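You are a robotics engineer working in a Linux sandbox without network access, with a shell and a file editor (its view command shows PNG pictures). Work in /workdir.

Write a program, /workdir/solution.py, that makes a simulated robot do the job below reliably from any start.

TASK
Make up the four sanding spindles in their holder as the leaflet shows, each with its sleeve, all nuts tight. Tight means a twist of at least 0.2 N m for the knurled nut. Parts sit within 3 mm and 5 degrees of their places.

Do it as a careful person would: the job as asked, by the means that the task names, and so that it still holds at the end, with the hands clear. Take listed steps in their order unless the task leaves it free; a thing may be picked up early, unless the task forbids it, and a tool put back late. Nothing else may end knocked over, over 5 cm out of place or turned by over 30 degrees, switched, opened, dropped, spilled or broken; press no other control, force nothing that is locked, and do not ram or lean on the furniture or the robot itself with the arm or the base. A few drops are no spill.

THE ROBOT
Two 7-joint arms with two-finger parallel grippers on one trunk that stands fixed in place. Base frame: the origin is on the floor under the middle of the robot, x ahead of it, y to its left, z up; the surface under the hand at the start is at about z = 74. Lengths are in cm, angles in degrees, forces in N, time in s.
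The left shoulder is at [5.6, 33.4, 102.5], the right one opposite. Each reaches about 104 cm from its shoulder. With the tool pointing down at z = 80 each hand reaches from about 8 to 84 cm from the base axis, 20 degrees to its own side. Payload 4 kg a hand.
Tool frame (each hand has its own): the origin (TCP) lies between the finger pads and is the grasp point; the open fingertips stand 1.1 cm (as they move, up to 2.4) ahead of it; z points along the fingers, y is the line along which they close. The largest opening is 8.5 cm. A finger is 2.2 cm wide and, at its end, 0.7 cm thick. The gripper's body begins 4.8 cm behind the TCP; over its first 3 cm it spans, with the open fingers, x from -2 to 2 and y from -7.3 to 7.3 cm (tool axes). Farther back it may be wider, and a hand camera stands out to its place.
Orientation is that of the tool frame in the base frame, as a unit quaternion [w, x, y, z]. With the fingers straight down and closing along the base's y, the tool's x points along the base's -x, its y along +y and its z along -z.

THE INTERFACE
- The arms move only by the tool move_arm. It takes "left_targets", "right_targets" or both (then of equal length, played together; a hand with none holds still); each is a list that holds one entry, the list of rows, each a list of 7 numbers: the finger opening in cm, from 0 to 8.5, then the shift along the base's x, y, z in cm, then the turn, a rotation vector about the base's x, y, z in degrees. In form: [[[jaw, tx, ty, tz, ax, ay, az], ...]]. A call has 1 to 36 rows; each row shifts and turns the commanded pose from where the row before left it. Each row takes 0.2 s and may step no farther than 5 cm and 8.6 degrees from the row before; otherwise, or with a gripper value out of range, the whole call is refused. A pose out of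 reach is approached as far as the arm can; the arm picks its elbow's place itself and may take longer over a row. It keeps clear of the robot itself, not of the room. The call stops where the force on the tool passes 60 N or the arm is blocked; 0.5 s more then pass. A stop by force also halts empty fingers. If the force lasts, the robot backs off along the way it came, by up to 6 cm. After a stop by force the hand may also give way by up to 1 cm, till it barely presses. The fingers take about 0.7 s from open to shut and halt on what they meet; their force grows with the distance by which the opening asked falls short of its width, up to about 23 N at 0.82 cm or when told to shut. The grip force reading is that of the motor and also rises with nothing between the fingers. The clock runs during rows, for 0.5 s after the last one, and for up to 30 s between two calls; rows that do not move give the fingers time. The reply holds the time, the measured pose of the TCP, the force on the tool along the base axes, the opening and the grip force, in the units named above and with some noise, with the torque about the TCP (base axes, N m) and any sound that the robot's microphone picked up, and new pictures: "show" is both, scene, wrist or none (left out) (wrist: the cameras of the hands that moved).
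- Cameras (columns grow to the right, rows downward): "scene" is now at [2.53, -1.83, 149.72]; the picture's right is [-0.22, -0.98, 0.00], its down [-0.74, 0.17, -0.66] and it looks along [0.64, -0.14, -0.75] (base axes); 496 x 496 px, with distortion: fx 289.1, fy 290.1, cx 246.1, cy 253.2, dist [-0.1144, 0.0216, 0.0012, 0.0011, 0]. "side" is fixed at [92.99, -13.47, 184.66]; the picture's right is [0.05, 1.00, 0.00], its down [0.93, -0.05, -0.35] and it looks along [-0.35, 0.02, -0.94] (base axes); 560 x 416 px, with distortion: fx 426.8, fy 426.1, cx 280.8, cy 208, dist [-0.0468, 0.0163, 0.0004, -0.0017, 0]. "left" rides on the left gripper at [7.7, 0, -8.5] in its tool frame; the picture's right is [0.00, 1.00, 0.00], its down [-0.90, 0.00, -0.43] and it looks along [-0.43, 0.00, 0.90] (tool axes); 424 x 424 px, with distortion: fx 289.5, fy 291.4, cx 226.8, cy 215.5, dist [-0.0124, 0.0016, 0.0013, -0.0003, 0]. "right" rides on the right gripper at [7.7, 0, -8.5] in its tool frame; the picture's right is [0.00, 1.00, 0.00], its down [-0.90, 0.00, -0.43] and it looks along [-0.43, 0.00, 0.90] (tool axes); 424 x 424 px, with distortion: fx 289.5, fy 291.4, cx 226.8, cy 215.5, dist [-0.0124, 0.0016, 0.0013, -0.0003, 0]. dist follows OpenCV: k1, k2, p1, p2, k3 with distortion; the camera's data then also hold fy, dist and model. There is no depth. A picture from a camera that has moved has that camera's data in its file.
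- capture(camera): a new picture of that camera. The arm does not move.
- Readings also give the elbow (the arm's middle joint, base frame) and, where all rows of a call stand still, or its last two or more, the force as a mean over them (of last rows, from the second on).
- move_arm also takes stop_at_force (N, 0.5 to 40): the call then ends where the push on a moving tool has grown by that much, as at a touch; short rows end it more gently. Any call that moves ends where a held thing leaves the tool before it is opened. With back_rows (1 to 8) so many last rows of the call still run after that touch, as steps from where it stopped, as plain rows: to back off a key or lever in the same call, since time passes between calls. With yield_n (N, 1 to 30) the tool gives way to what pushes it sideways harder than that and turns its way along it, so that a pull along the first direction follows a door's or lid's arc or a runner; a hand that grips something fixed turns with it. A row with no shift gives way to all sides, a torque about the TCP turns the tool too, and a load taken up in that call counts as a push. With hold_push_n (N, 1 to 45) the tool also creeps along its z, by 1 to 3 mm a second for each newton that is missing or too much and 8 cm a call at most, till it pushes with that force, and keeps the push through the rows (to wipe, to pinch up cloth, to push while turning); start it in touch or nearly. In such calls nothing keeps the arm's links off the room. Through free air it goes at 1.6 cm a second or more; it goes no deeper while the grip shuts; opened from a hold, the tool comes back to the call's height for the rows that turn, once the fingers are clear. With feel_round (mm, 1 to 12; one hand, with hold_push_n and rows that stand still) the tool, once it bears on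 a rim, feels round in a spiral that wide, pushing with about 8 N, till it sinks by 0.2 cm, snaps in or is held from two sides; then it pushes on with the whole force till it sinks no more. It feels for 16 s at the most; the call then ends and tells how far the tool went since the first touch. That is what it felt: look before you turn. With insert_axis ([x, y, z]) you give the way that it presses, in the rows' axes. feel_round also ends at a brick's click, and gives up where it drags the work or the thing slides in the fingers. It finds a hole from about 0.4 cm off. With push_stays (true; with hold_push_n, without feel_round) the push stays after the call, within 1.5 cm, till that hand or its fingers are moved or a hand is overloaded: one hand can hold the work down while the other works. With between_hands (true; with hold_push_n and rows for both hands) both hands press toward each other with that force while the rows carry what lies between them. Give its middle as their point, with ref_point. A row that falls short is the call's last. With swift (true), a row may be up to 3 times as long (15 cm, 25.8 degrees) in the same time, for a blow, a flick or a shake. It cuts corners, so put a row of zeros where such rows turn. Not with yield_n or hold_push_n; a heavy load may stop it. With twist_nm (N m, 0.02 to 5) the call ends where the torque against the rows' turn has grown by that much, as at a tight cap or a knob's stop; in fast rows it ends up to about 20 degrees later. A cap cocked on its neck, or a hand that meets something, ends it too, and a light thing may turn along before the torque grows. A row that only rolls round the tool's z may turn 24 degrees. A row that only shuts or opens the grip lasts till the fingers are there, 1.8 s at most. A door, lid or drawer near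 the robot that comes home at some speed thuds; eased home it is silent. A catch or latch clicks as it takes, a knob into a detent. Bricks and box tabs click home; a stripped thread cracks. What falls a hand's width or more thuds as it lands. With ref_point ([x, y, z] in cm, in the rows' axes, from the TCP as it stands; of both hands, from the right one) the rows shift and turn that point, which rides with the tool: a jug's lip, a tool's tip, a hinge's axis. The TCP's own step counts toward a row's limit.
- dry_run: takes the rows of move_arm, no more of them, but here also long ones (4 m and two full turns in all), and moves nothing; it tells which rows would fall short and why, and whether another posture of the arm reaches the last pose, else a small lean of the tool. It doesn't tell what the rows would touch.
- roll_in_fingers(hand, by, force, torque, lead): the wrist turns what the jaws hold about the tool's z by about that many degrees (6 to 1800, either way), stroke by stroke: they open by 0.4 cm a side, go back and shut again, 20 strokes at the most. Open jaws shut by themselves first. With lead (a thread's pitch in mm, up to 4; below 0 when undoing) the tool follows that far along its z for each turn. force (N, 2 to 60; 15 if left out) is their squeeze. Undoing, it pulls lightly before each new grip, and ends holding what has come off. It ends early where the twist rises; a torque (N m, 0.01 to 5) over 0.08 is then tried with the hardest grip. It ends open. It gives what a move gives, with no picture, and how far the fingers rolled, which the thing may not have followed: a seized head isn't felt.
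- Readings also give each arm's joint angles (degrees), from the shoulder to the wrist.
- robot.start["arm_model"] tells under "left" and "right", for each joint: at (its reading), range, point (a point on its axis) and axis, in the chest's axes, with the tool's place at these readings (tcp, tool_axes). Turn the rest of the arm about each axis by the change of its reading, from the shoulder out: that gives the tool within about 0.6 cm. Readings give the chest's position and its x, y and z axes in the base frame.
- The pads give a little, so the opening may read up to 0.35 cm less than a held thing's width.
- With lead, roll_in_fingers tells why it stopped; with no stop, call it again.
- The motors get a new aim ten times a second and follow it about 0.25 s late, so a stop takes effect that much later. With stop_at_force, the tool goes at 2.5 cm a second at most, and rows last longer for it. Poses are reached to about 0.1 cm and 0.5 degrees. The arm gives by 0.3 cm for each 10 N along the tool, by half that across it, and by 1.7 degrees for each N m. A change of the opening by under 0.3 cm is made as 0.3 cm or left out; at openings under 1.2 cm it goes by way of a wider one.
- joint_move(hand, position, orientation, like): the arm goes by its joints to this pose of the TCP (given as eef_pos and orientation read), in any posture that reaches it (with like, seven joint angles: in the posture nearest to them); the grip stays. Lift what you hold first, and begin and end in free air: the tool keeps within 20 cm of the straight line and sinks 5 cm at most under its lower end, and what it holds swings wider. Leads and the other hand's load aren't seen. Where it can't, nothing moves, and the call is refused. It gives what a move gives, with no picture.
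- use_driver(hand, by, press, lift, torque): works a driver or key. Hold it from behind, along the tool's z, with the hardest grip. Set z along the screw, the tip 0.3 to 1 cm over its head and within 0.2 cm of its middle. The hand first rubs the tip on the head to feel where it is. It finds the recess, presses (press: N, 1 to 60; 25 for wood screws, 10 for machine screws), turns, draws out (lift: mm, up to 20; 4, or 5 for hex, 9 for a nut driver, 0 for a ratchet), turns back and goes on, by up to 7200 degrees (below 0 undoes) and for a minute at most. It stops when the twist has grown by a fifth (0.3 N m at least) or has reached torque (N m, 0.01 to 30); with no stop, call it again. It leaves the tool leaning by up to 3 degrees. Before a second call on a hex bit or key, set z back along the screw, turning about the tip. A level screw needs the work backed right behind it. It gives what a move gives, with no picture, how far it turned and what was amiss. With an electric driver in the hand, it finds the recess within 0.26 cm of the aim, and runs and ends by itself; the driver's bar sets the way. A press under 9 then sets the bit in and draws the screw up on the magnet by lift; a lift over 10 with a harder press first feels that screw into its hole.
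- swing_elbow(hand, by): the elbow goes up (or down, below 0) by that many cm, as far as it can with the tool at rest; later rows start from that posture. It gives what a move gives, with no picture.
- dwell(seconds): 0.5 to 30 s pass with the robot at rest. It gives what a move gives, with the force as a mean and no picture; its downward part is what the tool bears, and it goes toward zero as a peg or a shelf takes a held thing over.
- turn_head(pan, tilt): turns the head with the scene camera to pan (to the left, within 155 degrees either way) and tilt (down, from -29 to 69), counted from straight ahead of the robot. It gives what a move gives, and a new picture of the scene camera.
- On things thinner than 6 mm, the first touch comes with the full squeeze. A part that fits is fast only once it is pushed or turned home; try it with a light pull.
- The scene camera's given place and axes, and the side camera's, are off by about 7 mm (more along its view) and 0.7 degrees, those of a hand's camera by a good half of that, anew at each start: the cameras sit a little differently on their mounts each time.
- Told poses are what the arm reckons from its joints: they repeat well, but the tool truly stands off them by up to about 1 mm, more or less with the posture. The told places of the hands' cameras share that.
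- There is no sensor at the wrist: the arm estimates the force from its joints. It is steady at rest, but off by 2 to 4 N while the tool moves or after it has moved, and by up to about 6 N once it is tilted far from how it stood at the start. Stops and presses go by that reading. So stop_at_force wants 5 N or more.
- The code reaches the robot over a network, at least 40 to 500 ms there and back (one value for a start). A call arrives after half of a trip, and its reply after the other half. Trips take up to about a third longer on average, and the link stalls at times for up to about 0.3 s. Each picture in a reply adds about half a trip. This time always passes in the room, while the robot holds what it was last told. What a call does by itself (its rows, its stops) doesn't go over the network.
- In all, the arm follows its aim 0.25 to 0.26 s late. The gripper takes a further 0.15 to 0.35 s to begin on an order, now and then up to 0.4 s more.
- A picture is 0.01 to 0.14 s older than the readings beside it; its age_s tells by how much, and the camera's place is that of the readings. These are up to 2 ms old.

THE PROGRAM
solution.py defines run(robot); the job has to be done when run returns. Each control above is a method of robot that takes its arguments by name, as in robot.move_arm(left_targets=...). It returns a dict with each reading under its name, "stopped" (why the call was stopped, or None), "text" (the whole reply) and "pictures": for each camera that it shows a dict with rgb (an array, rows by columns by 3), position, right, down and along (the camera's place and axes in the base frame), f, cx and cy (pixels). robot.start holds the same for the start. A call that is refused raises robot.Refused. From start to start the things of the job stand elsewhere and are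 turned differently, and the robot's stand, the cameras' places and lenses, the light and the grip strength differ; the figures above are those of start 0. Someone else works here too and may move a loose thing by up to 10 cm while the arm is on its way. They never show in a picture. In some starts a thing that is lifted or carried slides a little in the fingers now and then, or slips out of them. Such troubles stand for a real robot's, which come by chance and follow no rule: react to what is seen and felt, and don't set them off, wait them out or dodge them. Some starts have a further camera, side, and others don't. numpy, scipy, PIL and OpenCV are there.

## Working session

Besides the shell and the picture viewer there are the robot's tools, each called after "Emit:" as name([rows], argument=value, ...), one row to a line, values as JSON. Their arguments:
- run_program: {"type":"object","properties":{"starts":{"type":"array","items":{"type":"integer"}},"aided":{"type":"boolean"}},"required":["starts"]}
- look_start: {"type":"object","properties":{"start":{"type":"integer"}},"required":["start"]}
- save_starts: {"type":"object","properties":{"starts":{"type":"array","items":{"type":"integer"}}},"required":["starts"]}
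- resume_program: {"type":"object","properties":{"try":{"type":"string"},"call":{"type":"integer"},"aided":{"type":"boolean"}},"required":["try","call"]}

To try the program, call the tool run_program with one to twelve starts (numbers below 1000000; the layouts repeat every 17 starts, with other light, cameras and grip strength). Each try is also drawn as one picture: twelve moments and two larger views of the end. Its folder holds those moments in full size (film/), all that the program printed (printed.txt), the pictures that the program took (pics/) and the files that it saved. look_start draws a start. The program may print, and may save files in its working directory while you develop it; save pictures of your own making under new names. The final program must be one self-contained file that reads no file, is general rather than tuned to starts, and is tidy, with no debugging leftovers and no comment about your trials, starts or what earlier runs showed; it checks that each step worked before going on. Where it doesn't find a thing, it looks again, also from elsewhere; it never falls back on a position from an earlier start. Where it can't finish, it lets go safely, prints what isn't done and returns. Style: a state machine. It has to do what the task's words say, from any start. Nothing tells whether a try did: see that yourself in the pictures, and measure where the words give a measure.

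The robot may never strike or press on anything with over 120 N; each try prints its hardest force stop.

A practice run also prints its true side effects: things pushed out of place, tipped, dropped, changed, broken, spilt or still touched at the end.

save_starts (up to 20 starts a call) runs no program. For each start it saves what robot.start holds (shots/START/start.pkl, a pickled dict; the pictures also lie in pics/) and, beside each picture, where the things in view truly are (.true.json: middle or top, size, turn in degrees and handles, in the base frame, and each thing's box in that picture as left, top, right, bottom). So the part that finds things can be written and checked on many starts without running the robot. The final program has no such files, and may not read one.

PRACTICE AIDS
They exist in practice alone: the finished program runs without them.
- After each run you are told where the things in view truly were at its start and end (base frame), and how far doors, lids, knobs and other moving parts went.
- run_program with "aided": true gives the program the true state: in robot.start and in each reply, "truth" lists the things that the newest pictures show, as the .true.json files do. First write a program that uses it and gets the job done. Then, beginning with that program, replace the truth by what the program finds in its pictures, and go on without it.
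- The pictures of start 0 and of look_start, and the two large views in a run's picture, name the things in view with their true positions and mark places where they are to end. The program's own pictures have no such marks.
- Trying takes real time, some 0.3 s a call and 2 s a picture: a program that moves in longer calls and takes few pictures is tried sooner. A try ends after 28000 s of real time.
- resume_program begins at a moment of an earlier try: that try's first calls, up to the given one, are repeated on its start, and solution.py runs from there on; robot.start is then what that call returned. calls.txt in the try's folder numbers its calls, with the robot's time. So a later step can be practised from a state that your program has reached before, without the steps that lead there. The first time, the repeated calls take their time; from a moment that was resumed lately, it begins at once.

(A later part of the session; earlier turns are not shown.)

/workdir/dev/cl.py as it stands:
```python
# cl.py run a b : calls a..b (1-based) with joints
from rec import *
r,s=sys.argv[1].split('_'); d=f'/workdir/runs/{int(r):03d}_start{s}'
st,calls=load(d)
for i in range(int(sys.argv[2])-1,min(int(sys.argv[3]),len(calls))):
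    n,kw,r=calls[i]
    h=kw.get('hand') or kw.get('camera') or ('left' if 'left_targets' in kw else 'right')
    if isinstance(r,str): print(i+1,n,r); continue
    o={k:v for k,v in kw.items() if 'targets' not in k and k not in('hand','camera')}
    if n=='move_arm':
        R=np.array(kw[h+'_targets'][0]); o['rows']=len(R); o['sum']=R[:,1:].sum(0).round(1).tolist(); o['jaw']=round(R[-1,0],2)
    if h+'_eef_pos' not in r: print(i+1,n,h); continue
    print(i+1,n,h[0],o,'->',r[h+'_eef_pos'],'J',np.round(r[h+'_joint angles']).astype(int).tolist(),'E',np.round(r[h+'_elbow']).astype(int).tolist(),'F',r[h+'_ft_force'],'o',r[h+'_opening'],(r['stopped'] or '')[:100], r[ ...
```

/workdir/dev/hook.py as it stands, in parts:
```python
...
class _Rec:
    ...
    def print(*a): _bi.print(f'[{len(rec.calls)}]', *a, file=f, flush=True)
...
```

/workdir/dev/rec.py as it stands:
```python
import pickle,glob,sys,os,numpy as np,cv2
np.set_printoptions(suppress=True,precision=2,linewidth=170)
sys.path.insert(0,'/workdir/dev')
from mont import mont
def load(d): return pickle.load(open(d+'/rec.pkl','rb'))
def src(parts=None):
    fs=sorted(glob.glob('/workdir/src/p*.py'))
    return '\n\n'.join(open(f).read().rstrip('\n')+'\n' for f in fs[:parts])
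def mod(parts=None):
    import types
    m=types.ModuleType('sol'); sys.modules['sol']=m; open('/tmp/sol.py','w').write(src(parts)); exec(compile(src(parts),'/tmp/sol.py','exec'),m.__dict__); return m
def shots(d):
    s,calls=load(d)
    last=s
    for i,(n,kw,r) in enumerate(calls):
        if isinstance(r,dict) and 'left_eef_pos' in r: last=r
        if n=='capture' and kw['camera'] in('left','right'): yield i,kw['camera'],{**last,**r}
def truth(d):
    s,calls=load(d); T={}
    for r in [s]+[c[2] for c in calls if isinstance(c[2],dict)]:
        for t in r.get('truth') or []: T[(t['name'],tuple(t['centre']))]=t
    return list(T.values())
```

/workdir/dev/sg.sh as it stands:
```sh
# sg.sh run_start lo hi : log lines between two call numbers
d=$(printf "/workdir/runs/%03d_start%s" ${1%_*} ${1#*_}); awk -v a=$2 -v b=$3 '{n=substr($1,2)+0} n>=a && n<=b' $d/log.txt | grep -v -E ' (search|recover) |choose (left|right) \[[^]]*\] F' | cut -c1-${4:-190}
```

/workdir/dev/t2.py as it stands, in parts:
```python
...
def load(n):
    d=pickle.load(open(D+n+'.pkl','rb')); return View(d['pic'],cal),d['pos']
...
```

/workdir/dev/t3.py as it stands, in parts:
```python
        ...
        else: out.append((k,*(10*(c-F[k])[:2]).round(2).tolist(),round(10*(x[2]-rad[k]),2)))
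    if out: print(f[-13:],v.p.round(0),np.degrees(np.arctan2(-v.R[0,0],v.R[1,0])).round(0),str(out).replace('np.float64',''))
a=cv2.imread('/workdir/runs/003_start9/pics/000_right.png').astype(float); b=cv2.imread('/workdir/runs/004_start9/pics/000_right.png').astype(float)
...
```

View /workdir/dev/m.png

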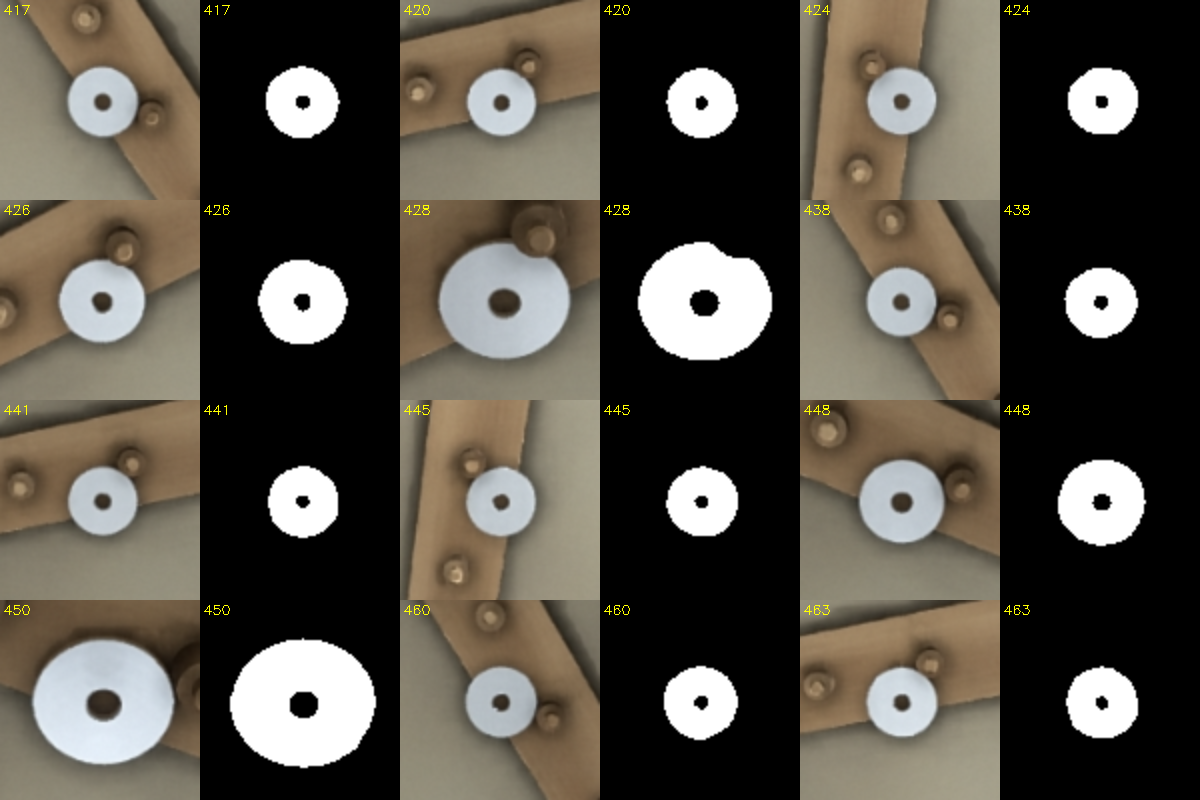

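```bash
cd /workdir; python3 dev/cl.py 28_87 451 457 | cut -c1-200 | sed 's/J \[[^]]*\] E \[[^]]*\]//;s/np.float64//'; python3 dev/cl.py 28_87 492 499 | cut -c1-220| sed 's/J \[[^]]*\] E \[[^]]*\]//;s/np.float64//'; python3 - <<'EOF'
import json,glob
f=sorted(glob.glob('/workdir/shots/*/pics/*scene*.true.json')+glob.glob('/workdir/shots/*/*scene*.true.json'))[0]
j=json.load(open(f)); j=j if isinstance(j,list) else j.get('things',j)
print([t for t in j if 'stand' in t['name']])
EOF
```

```text
451 move_arm l {'rows': 1, 'sum': [-0.1, -0.0, 0.0, -0.0, 0.0, 0.0], 'jaw': (5.3)} -> [49.84, 17.43, 80.1]  F [-0.5, -0.1, 0.8] o 5.32  
452 move_arm l {'stop_at_force': 9.0, 'rows': 6, 'sum': [0.0, 0.0, -2.5, 0.0, -0.0, 0.0], 'jaw': (5.3)} -> [50.01, 17.26, 78.07]  F [-0.9, -2
453 move_arm l {'stop_at_force': 6.0, 'rows': 12, 'sum': [0.0, 0.0, -1.0, 0.0, 0.0, 0.0], 'jaw': (5.3)} -> [50.12, 17.09, 78.03]  F [-1.5, 1.
454 move_arm l {'stop_at_force': 6.0, 'rows': 19, 'sum': [0.0, 0.0, -1.5, 0.0, 0.0, 0.0], 'jaw': (5.3)} -> [50.14, 17.06, 77.99]  F [-0.6, 0.
455 move_arm l {'rows': 1, 'sum': [-0.2, 0.5, 0.3, 1.2, 1.3, 0.6], 'jaw': (5.3)} -> [49.91, 17.49, 78.25]  F [0.3, -1.1, 2.5] o 5.36  
456 move_arm l {'rows': 1, 'sum': [0.0, 0.0, 0.0, 0.0, 0.0, 0.0], 'jaw': (2.6)} -> [50.05, 17.43, 78.53]  F [-0.6, -0.7, 8.2] o 2.67  
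457 move_arm l {'rows': 1, 'sum': [0.0, 0.0, 0.0, 0.0, 0.0, 0.0], 'jaw': (5.3)} -> [50.01, 17.43, 78.54]  F [-0.8, -0.5, 0.3] o 5.36  
492 capture left
493 move_arm l {'rows': 1, 'sum': [-0.1, 0.0, 0.0, -0.0, -0.0, -0.0], 'jaw': (5.3)} -> [49.0, 18.66, 80.0]  F [-0.3, 0.5, 0.8] o 5.32  
494 move_arm l {'stop_at_force': 9.0, 'rows': 6, 'sum': [0.0, 0.0, -2.5, 0.0, 0.0, 0.0], 'jaw': (5.3)} -> [48.93, 18.74, 77.64]  F [-1.1, 0.4, 4.6] o 5.32  
495 move_arm l {'stop_at_force': 6.0, 'rows': 12, 'sum': [0.0, 0.0, -1.0, 0.0, 0.0, 0.0], 'jaw': (5.3)} -> [48.98, 18.73, 77.66]  F [0.3, 1.1, 1.6] o 5.32 stopped i
496 move_arm l {'stop_at_force': 6.0, 'rows': 14, 'sum': [0.0, 0.0, -1.1, 0.0, 0.0, 0.0], 'jaw': (5.3)} -> [48.96, 18.7, 77.62]  F [-0.5, 0.7, 1.5] o 5.32 stopped i
497 move_arm l {'rows': 1, 'sum': [0.0, 0.1, 0.3, -0.6, 0.4, -0.1], 'jaw': (5.3)} -> [48.92, 18.81, 77.8]  F [-0.4, 0.7, 0.7] o 5.32  
498 move_arm l {'rows': 1, 'sum': [0.0, 0.0, 0.0, 0.0, 0.0, 0.0], 'jaw': (2.6)} -> [48.93, 18.81, 77.8]  F [-0.2, 0.7, 0.6] o 2.65  
499 move_arm l {'rows': 1, 'sum': [0.0, 0.0, 0.0, 0.0, 0.0, 0.0], 'jaw': (5.3)} -> [48.93, 18.81, 77.8]  F [-0.1, 0.7, 0.5] o 5.32  
[{'name': 'washer stand', 'centre': [64.0, 22.4, 75.4], 'size': [23.0, 5.0, 2.8], 'yaw': -92.0, 'tilt': 0, 'foot_top_z': [74.0, 76.8], 'box': [96, 263, 168, 288]}]
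```

```bash
cd /workdir; f(){ sh dev/sg.sh $1 $2 $3 | cut -c1-130 | grep -v sees; python3 dev/cl.py $1 $(($3-3)) $3 | sed 's/np.float64//' | cut -c1-250; }; f 28_83 296 305; echo; f 28_87 1132 1138; echo; f 28_87 1215 1223
```

```text
[297] t602 fit right [ 57.88 -20.64  90.94] F[-0.8, -0.9, 0.5]
[300]    on spindle [0.05 0.01 0.01] tilt 0 s1.00 v1.00
[300] t605 check right [ 57.88 -20.71  90.95] F[-0.4, -1.4, 0.4]
[300] t605 next_step ===== small washer on the small spindle
[300] t605 choose left [73.31 28.06 76.24] w205 l0 c3.3
[305] small washer on the small spindle: the left hand stopped: out of reach
302 move_arm r {'rows': 8, 'sum': [-12.4, -17.6, 5.5, 0.1, 0.1, -45.2], 'jaw': (8.5)} -> [32.96, -55.99, 101.91] J [-27, 8, 15, 103, -2, 69, 43] E [11, -36, 144] F [-0.5, -2.5, -0.1] o 8.52  
303 move_arm l {'rows': 7, 'sum': [17.6, 1.5, -5.5, 0.1, 0.2, 10.2], 'jaw': (4.0)} -> [55.64, 26.51, 96.48] J [-138, -49, -103, 79, 133, -88, -159] E [29, 10, 129] F [-1.3, -0.1, -2.4] o 3.96  
304 swing_elbow l {'by': 25} -> [55.66, 26.57, 96.55] J [-150, -36, -135, 80, 154, -75, -174] E [27, 19, 136] F [-1.1, 0.6, -1.2] o 3.96  e: 0.1 left_joint angles: [-149.5, -36.1, -134.9, 80.1, 154.4, -75.0, -174.4] left_elbow: [26.8, 18.8, 136.2] le
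305 move_arm l {'rows': 7, 'sum': [17.6, 1.5, -5.5, 0.2, -0.7, 10.2], 'jaw': (4.0)} -> [70.34, 27.72, 91.92] J [-156, -75, -78, 45, 93, -109, -176] E [43, 16, 113] F [-1.5, -1.1, -0.4] o 3.96  : 0.0 left_joint angles: [-156.5, -74.6, -77.9, 44.6, 92.

[1133] t2165 approach left [47.43 25.94 81.17] F[-1.0, 0.5, -0.3]
[1135] medium washer on the medium spindle: the left hand stopped: stopped in row 6 (left hand): the force on the tool changed by 
[1138] medium washer on the medium spindle: the left hand stopped: out of reach
1135 move_arm l {'stop_at_force': 9.0, 'rows': 6, 'sum': [0.0, 0.0, -3.0, 0.0, -0.0, -0.0], 'jaw': (5.3)} -> [47.63, 26.03, 78.76] J [-134, -55, -114, 109, 120, -60, -158] E [29, 7, 126] F [-1.5, 0.8, 3.4] o 5.36 stopped in row 6 (left hand): the for
1136 move_arm l {'rows': 1, 'sum': [0.0, 0.0, 0.0, 0.0, 0.0, 0.0], 'jaw': (5.3)} -> [47.64, 26.03, 78.77] J [-134, -55, -114, 109, 120, -60, -158] E [29, 7, 126] F [-1.5, 0.7, 3.8] o 5.36  
1137 move_arm l {'rows': 9, 'sum': [0.0, 0.0, 12.2, 0.1, -0.1, -0.1], 'jaw': (5.3)} -> [47.65, 25.99, 90.95] J [-127, -47, -100, 102, 132, -75, -166] E [24, 7, 131] F [0.0, -0.2, -0.8] o 5.32  
1138 move_arm l {'rows': 6, 'sum': [0.0, 0.0, 5.0, 6.6, -7.3, 35.4], 'jaw': (8.5)} -> [47.62, 26.1, 95.15] J [-129, -82, -51, 102, 108, -117, -176] E [32, 0, 108] F [-0.5, 0.0, -0.9] o 8.53   0.1 left_joint angles: [-129.1, -82.2, -50.6, 101.5, 107.9

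[1218] t2317 choose left [47.53 25.7  76.19] w265 l0 c3.3
[1221] medium washer on the medium spindle: the left hand stopped: out of reach
[1223] medium washer on the medium spindle: the left hand stopped: out of reach
1220 swing_elbow l {'by': 25} -> [52.81, 23.83, 98.49] J [-120, -65, -69, 94, 116, -93, -175] E [24, -1, 120] F [-0.5, -0.2, 0.7] o 5.32  : 0.1 left_joint angles: [-119.9, -64.9, -69.3, 93.5, 116.2, -93.3, -175.2] left_elbow: [24.31, -0.7, 119.78] le
1221 move_arm l {'rows': 6, 'sum': [-5.3, 1.9, -7.5, -11.2, 7.8, 37.4], 'jaw': (5.3)} -> [51.28, 24.44, 96.4] J [-130, -82, -51, 95, 104, -117, -175] E [32, 0, 108] F [-0.2, -0.4, 0.5] o 5.32   0.2 left_joint angles: [-129.7, -81.6, -50.9, 94.6, 103.
1222 move_arm l {'rows': 1, 'sum': [0.0, 0.0, 0.0, 0.0, 0.0, 0.0], 'jaw': (5.3)} -> [51.29, 24.42, 96.44] J [-130, -81, -51, 94, 104, -117, -175] E [32, 0, 108] F [0.0, -0.3, 0.6] o 5.32  
1223 move_arm l {'rows': 2, 'sum': [-3.8, 1.3, -0.4, -0.3, -0.2, 12.6], 'jaw': (8.5)} -> [50.88, 24.67, 96.35] J [-130, -82, -51, 96, 104, -117, -175] E [32, 0, 108] F [-0.7, -0.4, -0.1] o 8.53  : 0.0 left_joint angles: [-129.5, -81.6, -50.7, 95.8, 1
```

```bash
cd /workdir; wc -l src/*.py; cat src/p0_model.py; cat src/p4_scene.py
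```

```text
  197 src/p0_model.py
  186 src/p1_view.py
  346 src/p2_find.py
  185 src/p3_hand.py
  126 src/p4_scene.py
  148 src/p5_plan.py
  571 src/p6_job.py
 1759 total
"""Make up the four sanding spindles: drums, sleeves, washers, then the nuts.

Lengths are in cm and angles in degrees, in the robot's base frame unless said otherwise.
"""
import functools
import itertools
import math
from dataclasses import dataclass, field, replace
from enum import Enum, auto

import cv2
import numpy as np
from scipy.ndimage import gaussian_filter1d, map_coordinates, maximum_filter
from scipy.optimize import least_squares
from scipy.spatial.transform import Rotation

UP = np.array([0.0, 0.0, 1.0])


def turn(axis, degrees):
    return Rotation.from_euler(axis, degrees, degrees=True).as_matrix()


def heading(degrees):
    return np.array([math.cos(math.radians(degrees)), math.sin(math.radians(degrees)), 0.0])


def bearing(vector):
    return math.degrees(math.atan2(vector[1], vector[0]))


def apart(a, b):
    """Level distance between points."""
    return np.linalg.norm(np.asarray(a)[..., :2] - np.asarray(b)[..., :2], axis=-1)


def corners(xs, ys, zs):
    return np.array([[x, y, z] for x in xs for y in ys for z in zs], float)


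# ---------------------------------------------------------------- the things of the job

@dataclass(frozen=True)
class Kind:
    family: str
    size: str
    radius: float
    height: float

    def __str__(self):
        return f"{self.size} {self.family}".strip()

    @property
    def profile(self):
        """(radius, height) of the circles whose hull is the outer shape; of a nut, that of its blue knurl."""
        r, h = self.radius, self.height
        if self.family == "drum":
            return (r - 0.15, 0.0), (r, 0.15), (r, h - 0.15), (r - 0.15, h)
        return (r, COLLAR if self.family == "nut" else 0.0), (r, h)


SIZES = ("thin", "small", "medium", "large")
DRUMS = [Kind("drum", s, r, 5.0) for s, r in zip(SIZES[1:], (1.25, 1.9, 2.5))]
SLEEVES = [Kind("sleeve", s, r, 5.0) for s, r in zip(SIZES, (0.81, 1.45, 2.1, 2.7))]
WASHERS = [Kind("washer", s, r, 0.3) for s, r in zip(SIZES[1:], (1.2, 1.85, 2.45))]
NUT = Kind("nut", "", 1.35, 1.5)
COLLAR = 0.5            # height of the brass collar under a nut's knurl
FAMILIES = {"drum": DRUMS, "sleeve": SLEEVES, "washer": WASHERS, "nut": [NUT]}

# The holder, along its length from the thin spindle; heights are above the table.
SPINDLE_AT = np.array([0.0, 7.0, 15.0, 23.78])
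FLANGE_RADII = np.array([1.0, 1.65, 2.3, 2.9])
HOLDER_ENDS, HOLDER_HALF_WIDTH = (-3.7, 28.3), 4.25
HOLDER_TOP, FLANGE_TOP, DRUM_TOP, SPINDLE_TIP = 2.8, 3.2, 8.2, 9.6
THREAD_RUN = 0.82       # from where a nut meets the thread to its seat
STAND_BOARD, STAND_SEAT = 1.0, 2.2
LEAFLET_HALF_WIDTH, LEAFLET_HEIGHT, LEAFLET_DEPTH, LEAFLET_LEAN = 21.0, 26.5, 20.0, 26.0


@dataclass(eq=False)
class Solid:
    """A round thing of some kind: the middle of its foot, and its axis from foot to top."""
    kind: Kind
    foot: np.ndarray
    axis: np.ndarray = field(default_factory=UP.copy)
    propped: bool = False       # it leans on something or lies on top of it
    grown: float = 0.0          # by how much its radius appears larger than the kind's
    support: float = 0.0        # share of its visible outline that a picture confirmed
    visible: float = 0.0        # share of its outline that was visible

    @property
    def middle(self):
        return self.foot + self.axis * self.kind.height / 2

    @property
    def tilt(self):
        return math.degrees(math.acos(np.clip(self.axis[2], -1, 1)))

    @property
    def lying(self):
        return 45 < self.tilt < 135

    @property
    def upright(self):
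        return self.tilt <= 45

    @property
    def slope(self):
        """The sine of its tilt."""
        return math.hypot(*self.axis[:2])

    @property
    def half_height(self):
        """How high its middle is over its lowest point."""
        return self.kind.radius * self.slope + self.kind.height / 2 * abs(self.axis[2])

    @property
    def bottom(self):
        return self.middle - self.half_height * UP

    def width(self, line):
        """How wide it is between jaws that close along this line."""
        return self.kind.height if abs(self.axis @ line) > 0.7 else 2 * self.kind.radius

    def moved(self, origin, axes):
        return replace(self, foot=origin + axes @ self.foot, axis=axes @ self.axis)

    def gap(self, points):
        """How far the points are from it, or from the column under it if it stands."""
        arm = points - self.middle
        radius, half = self.kind.radius, self.kind.height / 2
        if self.slope < 0.1:
            return np.maximum(np.hypot(arm[:, 0], arm[:, 1]) - radius, arm[:, 2] - half)
        return np.maximum(np.linalg.norm(np.cross(arm, self.axis), axis=1) - radius, np.abs(arm @ self.axis) - half)

    def points(self, margin=0.0, count=48):
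        u = np.cross(self.axis, [0.6, 0.64, 0.48])
        u /= np.linalg.norm(u)
        angle = np.arange(count)[:, None] * 2 * np.pi / count
        ring = np.cos(angle) * u + np.sin(angle) * np.cross(self.axis, u)
        return np.concatenate([self.foot + h * self.axis + (r + self.grown + margin) * ring
                               for r, h in self.kind.profile])


def centred(kind, middle, axis, **more):
    return Solid(kind, middle - axis * kind.height / 2, axis, **more)


def resting(kind, spot, axis):
    """A part at rest on a spot: upright, lying or upside down, as the axis suggests. Only a nut has a top."""
    if abs(axis[2]) < 0.7 and kind.family != "washer":
        return centred(kind, spot + kind.radius * UP, heading(bearing(axis)))
    return Solid(kind, spot + kind.height * UP, -UP) if kind is NUT and axis[2] < 0 else Solid(kind, spot)


# ---------------------------------------------------------------- the hand

OPEN = 8.5
CAMERA_AT = np.array([7.7, 0.0, -8.5])
CAMERA_AXES = turn("xyz", [-25.5, 0, 90])
UPPER_ARM, FOREARM, WRIST_BEHIND = 42.05, 31.45, 30.95
PAD_HALF_WIDTH, PAD_THICKNESS, PAD_LENGTH = 1.1, 0.75, 3.75


def fingertip(opening):
    """How far the fingertips stand ahead of the TCP: the fingers swing on 5.72 cm links."""
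    return math.sqrt(5.72 ** 2 - (opening / 2 - 0.57) ** 2) - 3.28


def attitude(yaw, lean):
    """Tool axes: pointing down, leaning towards the camera's side, then turned about the vertical."""
    return turn("z", yaw) @ np.diag([-1.0, 1.0, -1.0]) @ turn("y", lean)


def finger_blocks(opening):
    """Convex blocks that enclose pads and linkages, in the tool frame."""
    inner, tip = opening / 2, fingertip(opening)
    blocks = []
    for side in (-1, 1):
        pad = corners((-1.1, 1.1), (inner, inner + PAD_THICKNESS), (tip - PAD_LENGTH, tip))
        back = corners((-0.8, 0.8), (inner + 0.3, inner + 1.4), (tip - 4.5, tip - 0.6))
        links = np.r_[corners((-1.3, 1.3), (inner + 0.1, inner + 1.6), (tip - 3.9,)),
                      corners((-1.5, 1.5), (inner + 0.1, inner + 3.2), (tip - 4.8,)),
                      corners((-2.0, 2.0), (min(inner, 1.5), 7.3), (-6.5,))]
        blocks += [block * [1, side, 1] for block in (pad, back, links)]
    return blocks


@functools.lru_cache
def hand_points(opening):
    """Points all over the fingers, the body, the camera and the wrist, in the tool frame."""
    blocks = finger_blocks(opening) + [corners((2, 10.8), (-2.5, 2.5), (-12.5, -7.0)),
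                                       corners((-4.5, 4.5), (-4.5, 4.5), (-20, -7.8)),
                                       corners((-6, 6), (-6, 6), (-37, -20))]
    shares = np.linspace(0, 1, 5)[:, None, None, None]
    points = np.concatenate([(b[:, None] * shares + b[None] * (1 - shares)).reshape(-1, 3) for b in blocks])
    return np.unique(points.round(1), axis=0)
# ---------------------------------------------------------------- what is known of the bench

class Scene:
    """The holder, the leaflet, the parts, and a map of where the table is bare or the stand's board lies."""
    CELL = 0.5

    def __init__(self, holder, leaflet):
        self.holder, self.table = holder, holder.origin[2]
        self.leaflet = leaflet and Frame(np.array([*leaflet.origin[:2], self.table]), leaflet.yaw)
        self.loose, self.mounted, self.flanges = [], [], flanges(holder)
        self.sights = []        # the pictures of a search, each with what is to be left out of it
        self.wary = False       # whether to trust that a part is propped up where it also seems to rest plainly
        self.grid = level_grid(MAP_LOW, MAP_HIGH, self.CELL, self.table)
        self.bare, self.board = np.zeros((2, *self.grid.shape[:2]), bool)
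        self.board_gap = np.full(self.board.shape, 99.0)
        # The holder's block, tabs and spindles as boxes in its frame: from and to along it, half width, height.
        first, last = HOLDER_ENDS
        self.boxes = [(first, last, HOLDER_HALF_WIDTH, HOLDER_TOP), (first - 2.8, first, 1.4, 0.8), (last, last + 2.8, 1.4, 0.8)]
        self.boxes += [(at - 0.7, at + 0.7, 0.7, SPINDLE_TIP) for at in SPINDLE_AT]

    def alike(self, kind):
        """The mounted parts that have the colour of this kind."""
        return [part.points(0.1) for part in self.mounted if part.kind.family == kind.family]

    def fixtures(self):
        """The hulls of the holder's boxes and of the leaflet."""
        hulls = [self.holder.to_base(corners((a, b), (-half, half), (0, top))) for a, b, half, top in self.boxes]
        if self.leaflet:
            span = (-LEAFLET_HALF_WIDTH, LEAFLET_HALF_WIDTH)
            ridge = LEAFLET_HEIGHT * math.tan(math.radians(LEAFLET_LEAN))
            hulls.append(self.leaflet.to_base(np.r_[corners((0, LEAFLET_DEPTH), span, (0,)),
                                                    corners((ridge,), span, (LEAFLET_HEIGHT,))]))
        return hulls

    def observe(self, view, held=None, sought=None, searching=False):
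        """Takes in a picture; gives the loose parts that it shows.

        Those of the sought kind are found even if fallen, and in a search even if propped up.
        """
        blind = view.fingers | view.cover([held.points(0.4)] if held else [])
        hidden = blind | view.cover(self.fixtures() + [part.points(0.1) for part in self.mounted], 1)
        if sought in WASHERS:   # a steep washer mirrors the table; in front of the holder it stands out all the same
            behind = view.cover(self.fixtures()[:1] + [part.points() for part in self.mounted])
            view.mirrored = grow(~grow(~(view.table & behind), 3), 3)
        shown = find_upright(view, self.table, hidden)
        if sought and sought.family != "washer":
            sure = view.cover([part.points() for part in shown if part.support > 0.9], 2)
            shown += find_fallen(view, sought, self.table, hidden | sure)
        unseen = []
        for part in self.loose:
            rivals, trusted = [new for new in shown if overlap(part, new)], part.propped and self.wary
            if not trusted and any(part.propped or abs(new.tilt - part.tilt) < 45 for new in rivals):
                continue
            if again := track(view, part, blind) or track(view, part, hidden):
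                shown = [other for other in shown if not (trusted and other in rivals)] + [again]
            elif not rivals and not has_gone(view, part, hidden):
                unseen.append(part)
        shown = distinct(shown)
        for part in self.propped_parts(view, sought) if searching else ():
            rivals = [other for other in shown + unseen if overlap(part, other)]
            if all(part.support > other.support - 0.1 if other.propped else self.wary and not agree(part, other) for other in rivals):
                shown = [other for other in shown if not overlap(part, other)] + [part]
                unseen = [other for other in unseen if not overlap(part, other)]
        self.loose = shown + unseen
        self.map_ground(view, hidden | view.cover([part.points(0.2) for part in self.loose]))
        return shown

    def propped_parts(self, view, kind):
        """The parts of this kind that this picture shows together with one of the last two of the search."""
        decoys = self.fixtures()[1:] + self.alike(kind)
        if kind.family == "washer":
            decoys += [flange.points() for flange in self.flanges]
        sight, earlier = (view, view.fingers | view.cover(decoys, 1) & ~grow(view.mirrored, 3)), self.sights[-2:]
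        self.sights = earlier + [sight]
        parts = [part for other in earlier for part in find_propped(sight, other, kind, self.table, self.levels)]
        return distinct(part for part in parts if all(other.gap(part.points()).min() > -0.5 for other in self.mounted))

    def levels(self, point):
        along, across, _ = self.holder.from_base(point)
        if HOLDER_ENDS[0] < along < HOLDER_ENDS[1] and abs(across) < HOLDER_HALF_WIDTH:
            return HOLDER_TOP, DRUM_TOP
        return (0.0, STAND_BOARD, STAND_SEAT) if self.on_map(self.board_gap, point[None])[0] < 1.5 else (0.0,)

    def forget(self, part):
        self.loose = [other for other in self.loose if other is not part]

    def map_ground(self, view, hidden):
        below = apart(self.grid, view.eye) < 1.2 * (view.eye[2] - self.table)
        bare = below & (view.lay_flat([view.table & ~hidden], self.grid)[0] > 0.9)
        board = below & (view.lay_flat([view.wood & ~grow(hidden, 6)], self.grid + STAND_BOARD * UP)[0] > 0.9)
        board = cv2.morphologyEx(np.uint8(board), cv2.MORPH_OPEN, np.ones((2, 2))) > 0
        self.bare = (self.bare | bare) & ~board
        self.board = (self.board & ~bare) | board
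        self.board_gap = cv2.distanceTransform(np.uint8(~self.board), cv2.DIST_L2, 5) * self.CELL - self.CELL

    def on_map(self, layer, points):
        return map_coordinates(layer, ((points[:, :2] - MAP_LOW) / self.CELL).T, order=1, mode="nearest")

    def gaps(self, points, but=None):
        """How far each point is from the things on the table, but for one part."""
        u, v, height = self.holder.from_base(points).T
        gaps = [np.max([a - u, u - b, np.abs(v) - half, height - top], axis=0) for a, b, half, top in self.boxes]
        gaps.append(np.maximum(self.on_map(self.board_gap, points), height - STAND_BOARD))
        gaps += [part.gap(points) for part in self.loose + self.mounted + self.flanges if part is not but]
        if self.leaflet:
            u, v, _ = self.leaflet.from_base(points).T
            cos, sin, _ = heading(LEAFLET_LEAN)
            gaps.append(np.max([height * sin - u * cos, u - LEAFLET_DEPTH, np.abs(v) - LEAFLET_HALF_WIDTH,
                                height - LEAFLET_HEIGHT], axis=0) - 1.0)
        return np.min(gaps, axis=0)

    def clearance(self, pose, points):
        """The least gap of points that ride with the tool."""
        return self.gaps(pose.at + points @ pose.axes.T).min()

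    def sight(self, eye, part):
        """How much room the view of a part has to spare; below 0, something hides it in part."""
        return self.gaps(np.linspace(part.middle + UP, eye, 30), part).min() - part.kind.radius

    def free_spot(self, near, suits):
        """A roomy and near place on the bare table that suits, else None."""
        bare = cv2.morphologyEx(np.uint8(self.bare), cv2.MORPH_CLOSE, np.ones((5, 5)))
        spots = self.grid[::4, ::4].reshape(-1, 3)
        room = np.minimum(self.on_map(cv2.distanceTransform(bare, cv2.DIST_L2, 5) * self.CELL, spots), self.gaps(spots))
        order = np.argsort(0.06 * apart(spots, near) - np.minimum(room, 8))
        return next(filter(suits, spots[order[room[order] > 4]]), None)
```

```bash
cd /workdir; cat src/p5_plan.py; cat src/p3_hand.py
```

```text
# ---------------------------------------------------------------- planning

TRAVEL = 17.0           # height of the TCP over the table while it crosses the bench
OVERVIEW = 32.0
TIP_OVER_FOOT = {"drum": 2.3, "sleeve": 2.3, "washer": -0.2, "nut": 0.45}
PARKING = {"left": (38.0, 25.0, 102.0), "right": (33.0, -56.0, 102.0)}
INBOARD = 39.0          # the hand keeps to the right of this y if it can: the room at the left isn't seen
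DETOUR = 2.5            # the cost of setting a part down and taking it anew
LEAST_ROOM = 0.15       # between the hand and anything but the part
FEELING = 0.5           # over this last stretch the fingers feel their way down to a part that is propped up
TURNING_LEAN = -30      # a fallen part taken at this lean is set down a quarter turn further


@dataclass
class Grip:
    """A way to take a part."""
    hand: Hand
    part: Solid
    pose: Pose
    spare: float = 1.6      # by how much the jaws are wider than the part as they come down
    cost: float = 0.0

    @property
    def width(self):
        return self.part.width(self.pose.axes[:, 1])

    @property
    def opening(self):
        return self.width + self.spare

    @property
    def points(self):
        """Points all over the hand, as far down as it goes without feeling its way."""
        return self.pose.at + FEELING * self.part.propped * UP + hand_points(self.opening) @ self.pose.axes.T

    def following(self, part):
        """The same grip on the part as it is seen now."""
        swing = (bearing(part.axis) - bearing(self.part.axis) + 90) % 180 - 90 if self.part.slope > 0.1 else 0.0
        at = part.middle + turn("z", swing) @ (self.pose.at - self.part.middle)
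        return replace(self, part=part, pose=Pose(at, self.pose.yaw + swing, self.pose.lean))


def grip_pose(part, yaw, lean, table):
    """The pose at which the shut fingers hold a part in its middle."""
    axes, sin = attitude(yaw, lean), math.sin(math.radians(lean))
    if part.propped:
        back, tips = 0.0, part.middle + 0.4 * axes[:, 2]
    elif part.upright:
        is_washer = part.kind.family == "washer"
        back = 0.85 if is_washer and lean else PAD_HALF_WIDTH * min(2 * sin, 0.6)
        floor = table + (0.05 if is_washer else 0.35) + (PAD_HALF_WIDTH - back) * sin
        tips = np.array([*part.foot[:2], max(part.foot[2] + TIP_OVER_FOOT[part.kind.family], floor)])
    else:
        back, tips = 0.0, part.bottom + max(part.half_height - 1.0, 0.2 + PAD_HALF_WIDTH * abs(sin)) * UP
        if lean < 0:    # the pads must clear the table after the turn, too
            tips = tips + min(0.3, part.width(heading(yaw)) / 2 - 1.15) * heading(yaw)
    return Pose(tips - axes @ [-back, 0, fingertip(part.width(axes[:, 1]))], yaw, lean)


def carrying_pose(held, spot, yaw):
    """The pose at which a held part, given in the tool frame, rests on a spot, as upright as the lean allows."""
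    lean = 0 if abs(held.axis[1]) > 0.7 else math.degrees(math.atan2(held.axis[0], -held.axis[2]))
    lean = np.clip((lean + 90) % 180 - 90, -20, 45) if held.kind.family == "washer" else (lean + 20) % 90 - 20
    return Pose(spot - held.moved(0, attitude(yaw, lean)).bottom, yaw, lean)


def can_work(hand, pose, table):
    """Whether the hand can come down to this pose, clear of the other one in its parking place."""
    other = PARKING["right" if hand.name == "left" else "left"]
    return (hand.reaches(pose) and hand.reaches(pose.at_height(min(pose.at[2] + 5.5, table + TRAVEL)))
            and hand.reaches(hand.within_reach(pose.at_height(table + TRAVEL), 12))
            and min(apart(pose.at, other), apart(pose.wrist, other)) > 22)


def grip_yaws(part, hand, angles=(0,)):
    """The yaws at which to take a part: any if it stands, else those at these angles to its axis."""
    if part.slope < 0.1:
        return [hand.yaw_at(part.middle, winding) for winding in range(25, 320, 10)]
    return [hand.yaw_along(bearing(part.axis) + angle, part.middle) + more for angle in angles for more in (-180, 0, 180)]


def direct_poses(part, hand, table):
    """Poses, with their costs, that put an upright part straight on its spindle or turn a fallen one the right way."""
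    for yaw in grip_yaws(part, hand):
        if not (part.propped or part.kind is NUT and part.lying and part.axis @ heading(yaw) > 0):
            yield grip_pose(part, yaw, 0 if part.upright else TURNING_LEAN, table), 0.0


def fetching_poses(part, hand, table):
    """Poses, with their costs, in which a part is only brought to a better place."""
    for yaw in grip_yaws(part, hand):
        for lean in range(0, 50, 10):
            yield grip_pose(part, yaw, lean, table), DETOUR + lean / 20


def awkward_poses(part, hand, table):
    """Like fetching_poses, for a part in a tight place: by its ends, askew, off its middle, or higher up."""
    is_washer = part.kind.family == "washer"
    angles = (0, -18, 18) + ((90, 72, 108) if part.slope > 0.97 and not is_washer else ())
    lifts = (0,) if is_washer or part.propped or part.kind.radius < 1.2 else (0, 0.6)
    for yaw, lean in itertools.product(grip_yaws(part, hand, angles), range(0, 50, 5)):
        pose = grip_pose(part, yaw, lean, table)
        shifts = (0, 0.6, -0.6) if lean <= (0 if is_washer else 20) else (0,)
        for shift, lift in itertools.product(shifts, lifts):
            cost = DETOUR + lean / 20 + abs(shift) + 2 * lift + abs(skew(part, yaw)) / 15
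            yield replace(pose, at=pose.at + shift * heading(yaw) + lift * UP), cost


def skew(part, yaw):
    """By how much jaws at this yaw turn a part as they close on it."""
    return (yaw - bearing(part.axis) + 45) % 90 - 45 if part.slope > 0.1 else 0.0


def plan_grip(scene, part, hand, poses, failed=()):
    """The best grip at one of these poses, with room and a free view, unlike those that failed; else None."""
    poses = [(pose, cost) for pose, cost in poses(part, hand, scene.table) if can_work(hand, pose, scene.table)]
    grips = []
    for spare, penalty in ((1.6, 0), (0.8, 1)):
        for pose, cost in poses:
            grip = Grip(hand, part, pose, spare)
            points = grip.points
            room = scene.gaps(points, part).min()
            if min(room, part.gap(points).min()) > LEAST_ROOM:
                sight = min(scene.sight(pose.at + pose.axes @ CAMERA_AT + above * UP, part) for above in (4, 12))
                repeats = sum(old.hand is hand and apart(old.pose.at, pose.at) < 2 and abs(old.pose.yaw - pose.yaw) < 45
                              for old in failed)
                grip.cost = (cost + penalty + ((hand.winding(pose) - 170) / 150) ** 2 + 2 * max(0, 1.5 - room)
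                             + 10 * max(0, 0.4 - room) + max(0, -sight) + max(0, points[:, 1].max() - INBOARD) + 2 * repeats)
                grips.append(grip)
        if any(grip.cost < DETOUR for grip in grips):
            break
    return min(grips, key=lambda grip: grip.cost, default=None)


def plan_route(scene, hand, start, end):
    """Waypoints between two poses at the height of travel; they draw back where reach or room is short."""
    points = hand_points(OPEN)[::3]

    def drawn_back(pose):
        at = hand.shoulder + min(apart(pose.at, hand.shoulder), 44) * heading(bearing(pose.at - hand.shoulder))
        return Pose(np.array([*at[:2], pose.at[2]]), pose.yaw)

    def passable(route):
        poses = [a.towards(b, share) for a, b in zip([start] + route, route) for share in np.linspace(0.1, 0.9, 12)]
        return all(hand.reaches(pose) and scene.clearance(pose, points) > 0.5 for pose in poses)

    routes = [end], [drawn_back(start), end], [drawn_back(end), end], [drawn_back(start), drawn_back(end), end]
    return next((route for route in routes if passable(route)), routes[-1])
# ---------------------------------------------------------------- the arms

TOUCH = 6.0     # N


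class Trouble(Exception):
    """A step did not go as it should."""


@dataclass(frozen=True)
class Pose:
    """A pose of the TCP. The yaw is not wrapped, so it also tells how far the wrist is wound."""
    at: np.ndarray
    yaw: float
    lean: float = 0.0

    @property
    def axes(self):
        return attitude(self.yaw, self.lean)

    @property
    def wrist(self):
        return self.at - WRIST_BEHIND * self.axes[:, 2]

    def at_height(self, z):
        return replace(self, at=np.array([*self.at[:2], z]))

    def towards(self, other, share):
        return Pose(*(a + (b - a) * share for a, b in ((self.at, other.at), (self.yaw, other.yaw), (self.lean, other.lean))))


class Link:
    """The robot with its latest readings."""

    def __init__(self, robot):
        self.robot, self.reply = robot, robot.start

    def call(self, control, **arguments):
        self.reply = getattr(self.robot, control)(**arguments)
        return self.reply


class Hand:
    """One arm. Rows are steps from the commanded pose, so that pose is kept track of here."""

    def __init__(self, link, name):
        self.link, self.name = link, name
        self.side = 1 if name == "left" else -1
        self.shoulder = np.array(link.reply["chest position"]) + [5.6, 33.4 * self.side, 0]
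        self.mount, self.tones = np.zeros(6), []
        self.jaw = OPEN
        self.resync()

    def read(self, what):
        return self.link.reply[f"{self.name}_{what}"]

    @property
    def position(self):
        return np.array(self.read("eef_pos"), float)

    @property
    def axes(self):
        w, x, y, z = self.read("orientation")
        return Rotation.from_quat([x, y, z, w]).as_matrix()

    @property
    def opening(self):
        return min(max(self.read("opening"), 0.0), OPEN + 0.1)

    @property
    def pose(self):
        axes = self.axes
        yaw = math.degrees(math.atan2(-axes[0, 1], axes[1, 1]))
        by_joint = self.yaw_at(self.position, 165 - self.read("joint angles")[6])
        return Pose(self.position, yaw + 360 * round((by_joint - yaw) / 360), math.degrees(math.asin(axes[2, 0])))

    def yaw_at(self, point, winding):
        """The yaw at which the wrist is wound so far; at 180 the camera is on the side away from the shoulder."""
        return bearing(point - self.shoulder) + self.side * winding

    def winding(self, pose):
        return self.side * (pose.yaw - self.yaw_at(pose.at, 0))

    def reaches(self, pose):
        """Whether the arm takes this pose elbow up, clear of its joints' ends and of a straight shoulder or wrist."""
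        line = pose.wrist - self.shoulder
        span = np.linalg.norm(line)
        if not (26.5 < span < 72.0 and 20 < self.winding(pose) < 320):
            return False
        rise = math.asin(line[2] / span) + math.acos((UPPER_ARM ** 2 + span ** 2 - FOREARM ** 2) / (2 * UPPER_ARM * span))
        forearm = line - UPPER_ARM * (math.cos(rise) * heading(bearing(line)) + math.sin(rise) * UP)
        bend = math.acos(np.clip(forearm @ pose.axes[:, 2] / FOREARM, -1, 1))
        return math.degrees(rise) < 86 and 20 < math.degrees(bend) < 112

    def within_reach(self, pose, most=40):
        """The pose, with the least change of lean that brings it into reach."""
        leaning = (replace(pose, lean=pose.lean + change) for change in sorted(range(-most, most + 1, 4), key=abs))
        return next((other for other in leaning if self.reaches(other)), pose)

    def yaw_along(self, yaw, point):
        """That one of the yaws along a line at which the wrist is wound most comfortably."""
        return yaw + 180 * round((self.yaw_at(point, 150) - yaw) / 180)

    def resync(self):
        self.aim, self.aim_axes = self.position, self.axes

    def send(self, rows, **options):
        """Plays rows of shift and turn; True if they ran to their end."""
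        for first in range(0, len(rows), 36):
            batch = rows[first:first + 36]
            targets = {f"{self.name}_targets": [[[float(self.jaw), *map(float, row)] for row in batch]]}
            reply = self.link.call("move_arm", **targets, **options)
            if reply["stopped"] or "out of reach" in reply["text"]:
                self.resync()
                return False
            for row in batch:
                self.aim = self.aim + row[:3]
                self.aim_axes = Rotation.from_rotvec(row[3:], degrees=True).as_matrix() @ self.aim_axes
        return True

    def go(self, *poses, step=3.0, **options):
        """Goes in straight lines through the poses; True if it got there."""
        rows, here, axes = [], replace(self.pose, at=self.aim), self.aim_axes
        for goal in poses:
            swing = math.hypot(goal.yaw - here.yaw, goal.lean - here.lean)
            count = max(1, math.ceil(np.linalg.norm(goal.at - here.at) / step), math.ceil(swing / 7))
            for k in range(1, count + 1):
                next_axes = here.towards(goal, k / count).axes
                rows.append(np.r_[(goal.at - here.at) / count, Rotation.from_matrix(next_axes @ axes.T).as_rotvec(degrees=True)])
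                axes = next_axes
            here = goal
        return self.send(rows, **options)

    def must_go(self, *poses, **options):
        if not self.go(*poses, **options):
            raise Trouble(f"the {self.name} hand stopped: {self.link.reply['stopped'] or 'out of reach'}")

    def shift(self, by, step=3.0, **options):
        count = max(1, math.ceil(np.linalg.norm(by) / step))
        return self.send([np.r_[np.asarray(by, float) / count, 0, 0, 0]] * count, **options)

    def settle(self, pose, tolerance=0.04):
        """Takes out what the joints' friction leaves between the measured pose and this one."""
        for _ in range(4):
            off = pose.at - self.position
            twist = Rotation.from_matrix(pose.axes @ self.axes.T).as_rotvec(degrees=True)
            if np.linalg.norm(off * [1, 1, 0.4]) < tolerance and np.linalg.norm(twist[:2]) < 0.4:
                return
            if np.linalg.norm(off) > 1 or np.linalg.norm(twist) > 4 or not self.send([0.7 * np.r_[off, twist]]):
                raise Trouble(f"the {self.name} hand is not where it should be")

    def touch_down(self, depth, step):
        """Goes down by this much at most; True if it met something. A stop that doesn't repeat was noise."""
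        bottom, last = self.aim[2] - depth, np.inf
        while not self.shift((bottom - self.aim[2]) * UP, step, stop_at_force=TOUCH):
            if self.aim[2] > last - 0.1 or self.aim[2] <= bottom:
                return True
            last, step = self.aim[2], min(step, 0.1)
        return False

    def set_jaw(self, opening):
        self.jaw = min(opening, OPEN)
        self.shift(np.zeros(3))

    def lift_elbow(self):
        """Keeps the elbow above the line from shoulder to wrist; most strictly where it would stand out."""
        line, elbow = self.pose.wrist - self.shoulder, np.array(self.read("elbow")) - self.shoulder
        outwards = self.side * elbow @ np.cross(UP, line) / np.linalg.norm(line[:2])
        if abs(outwards) > 7 or outwards > 3 and self.side * elbow[1] > -3:
            self.link.call("swing_elbow", hand=self.name, by=25)
            self.resync()

    def unwind_shoulder(self):
        """Leaves the mirrored posture of the shoulder, in which the arm can't reach inwards."""
        first, second, third, *rest = self.read("joint angles")
        if abs(first) > 80 and abs(third) > 80:
            self.link.call("joint_move", hand=self.name, position=self.read("eef_pos"), orientation=self.read("orientation"),
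                           like=[first - math.copysign(180, first), -second, third - math.copysign(180, third), *rest])
            self.resync()

    def look(self):
        picture = self.link.robot.capture(camera=self.name)["pictures"][self.name]
        view = View(picture, self.position, self.opening, self.mount, self.tones)
        self.tones.append(view.tone)
        return view
```

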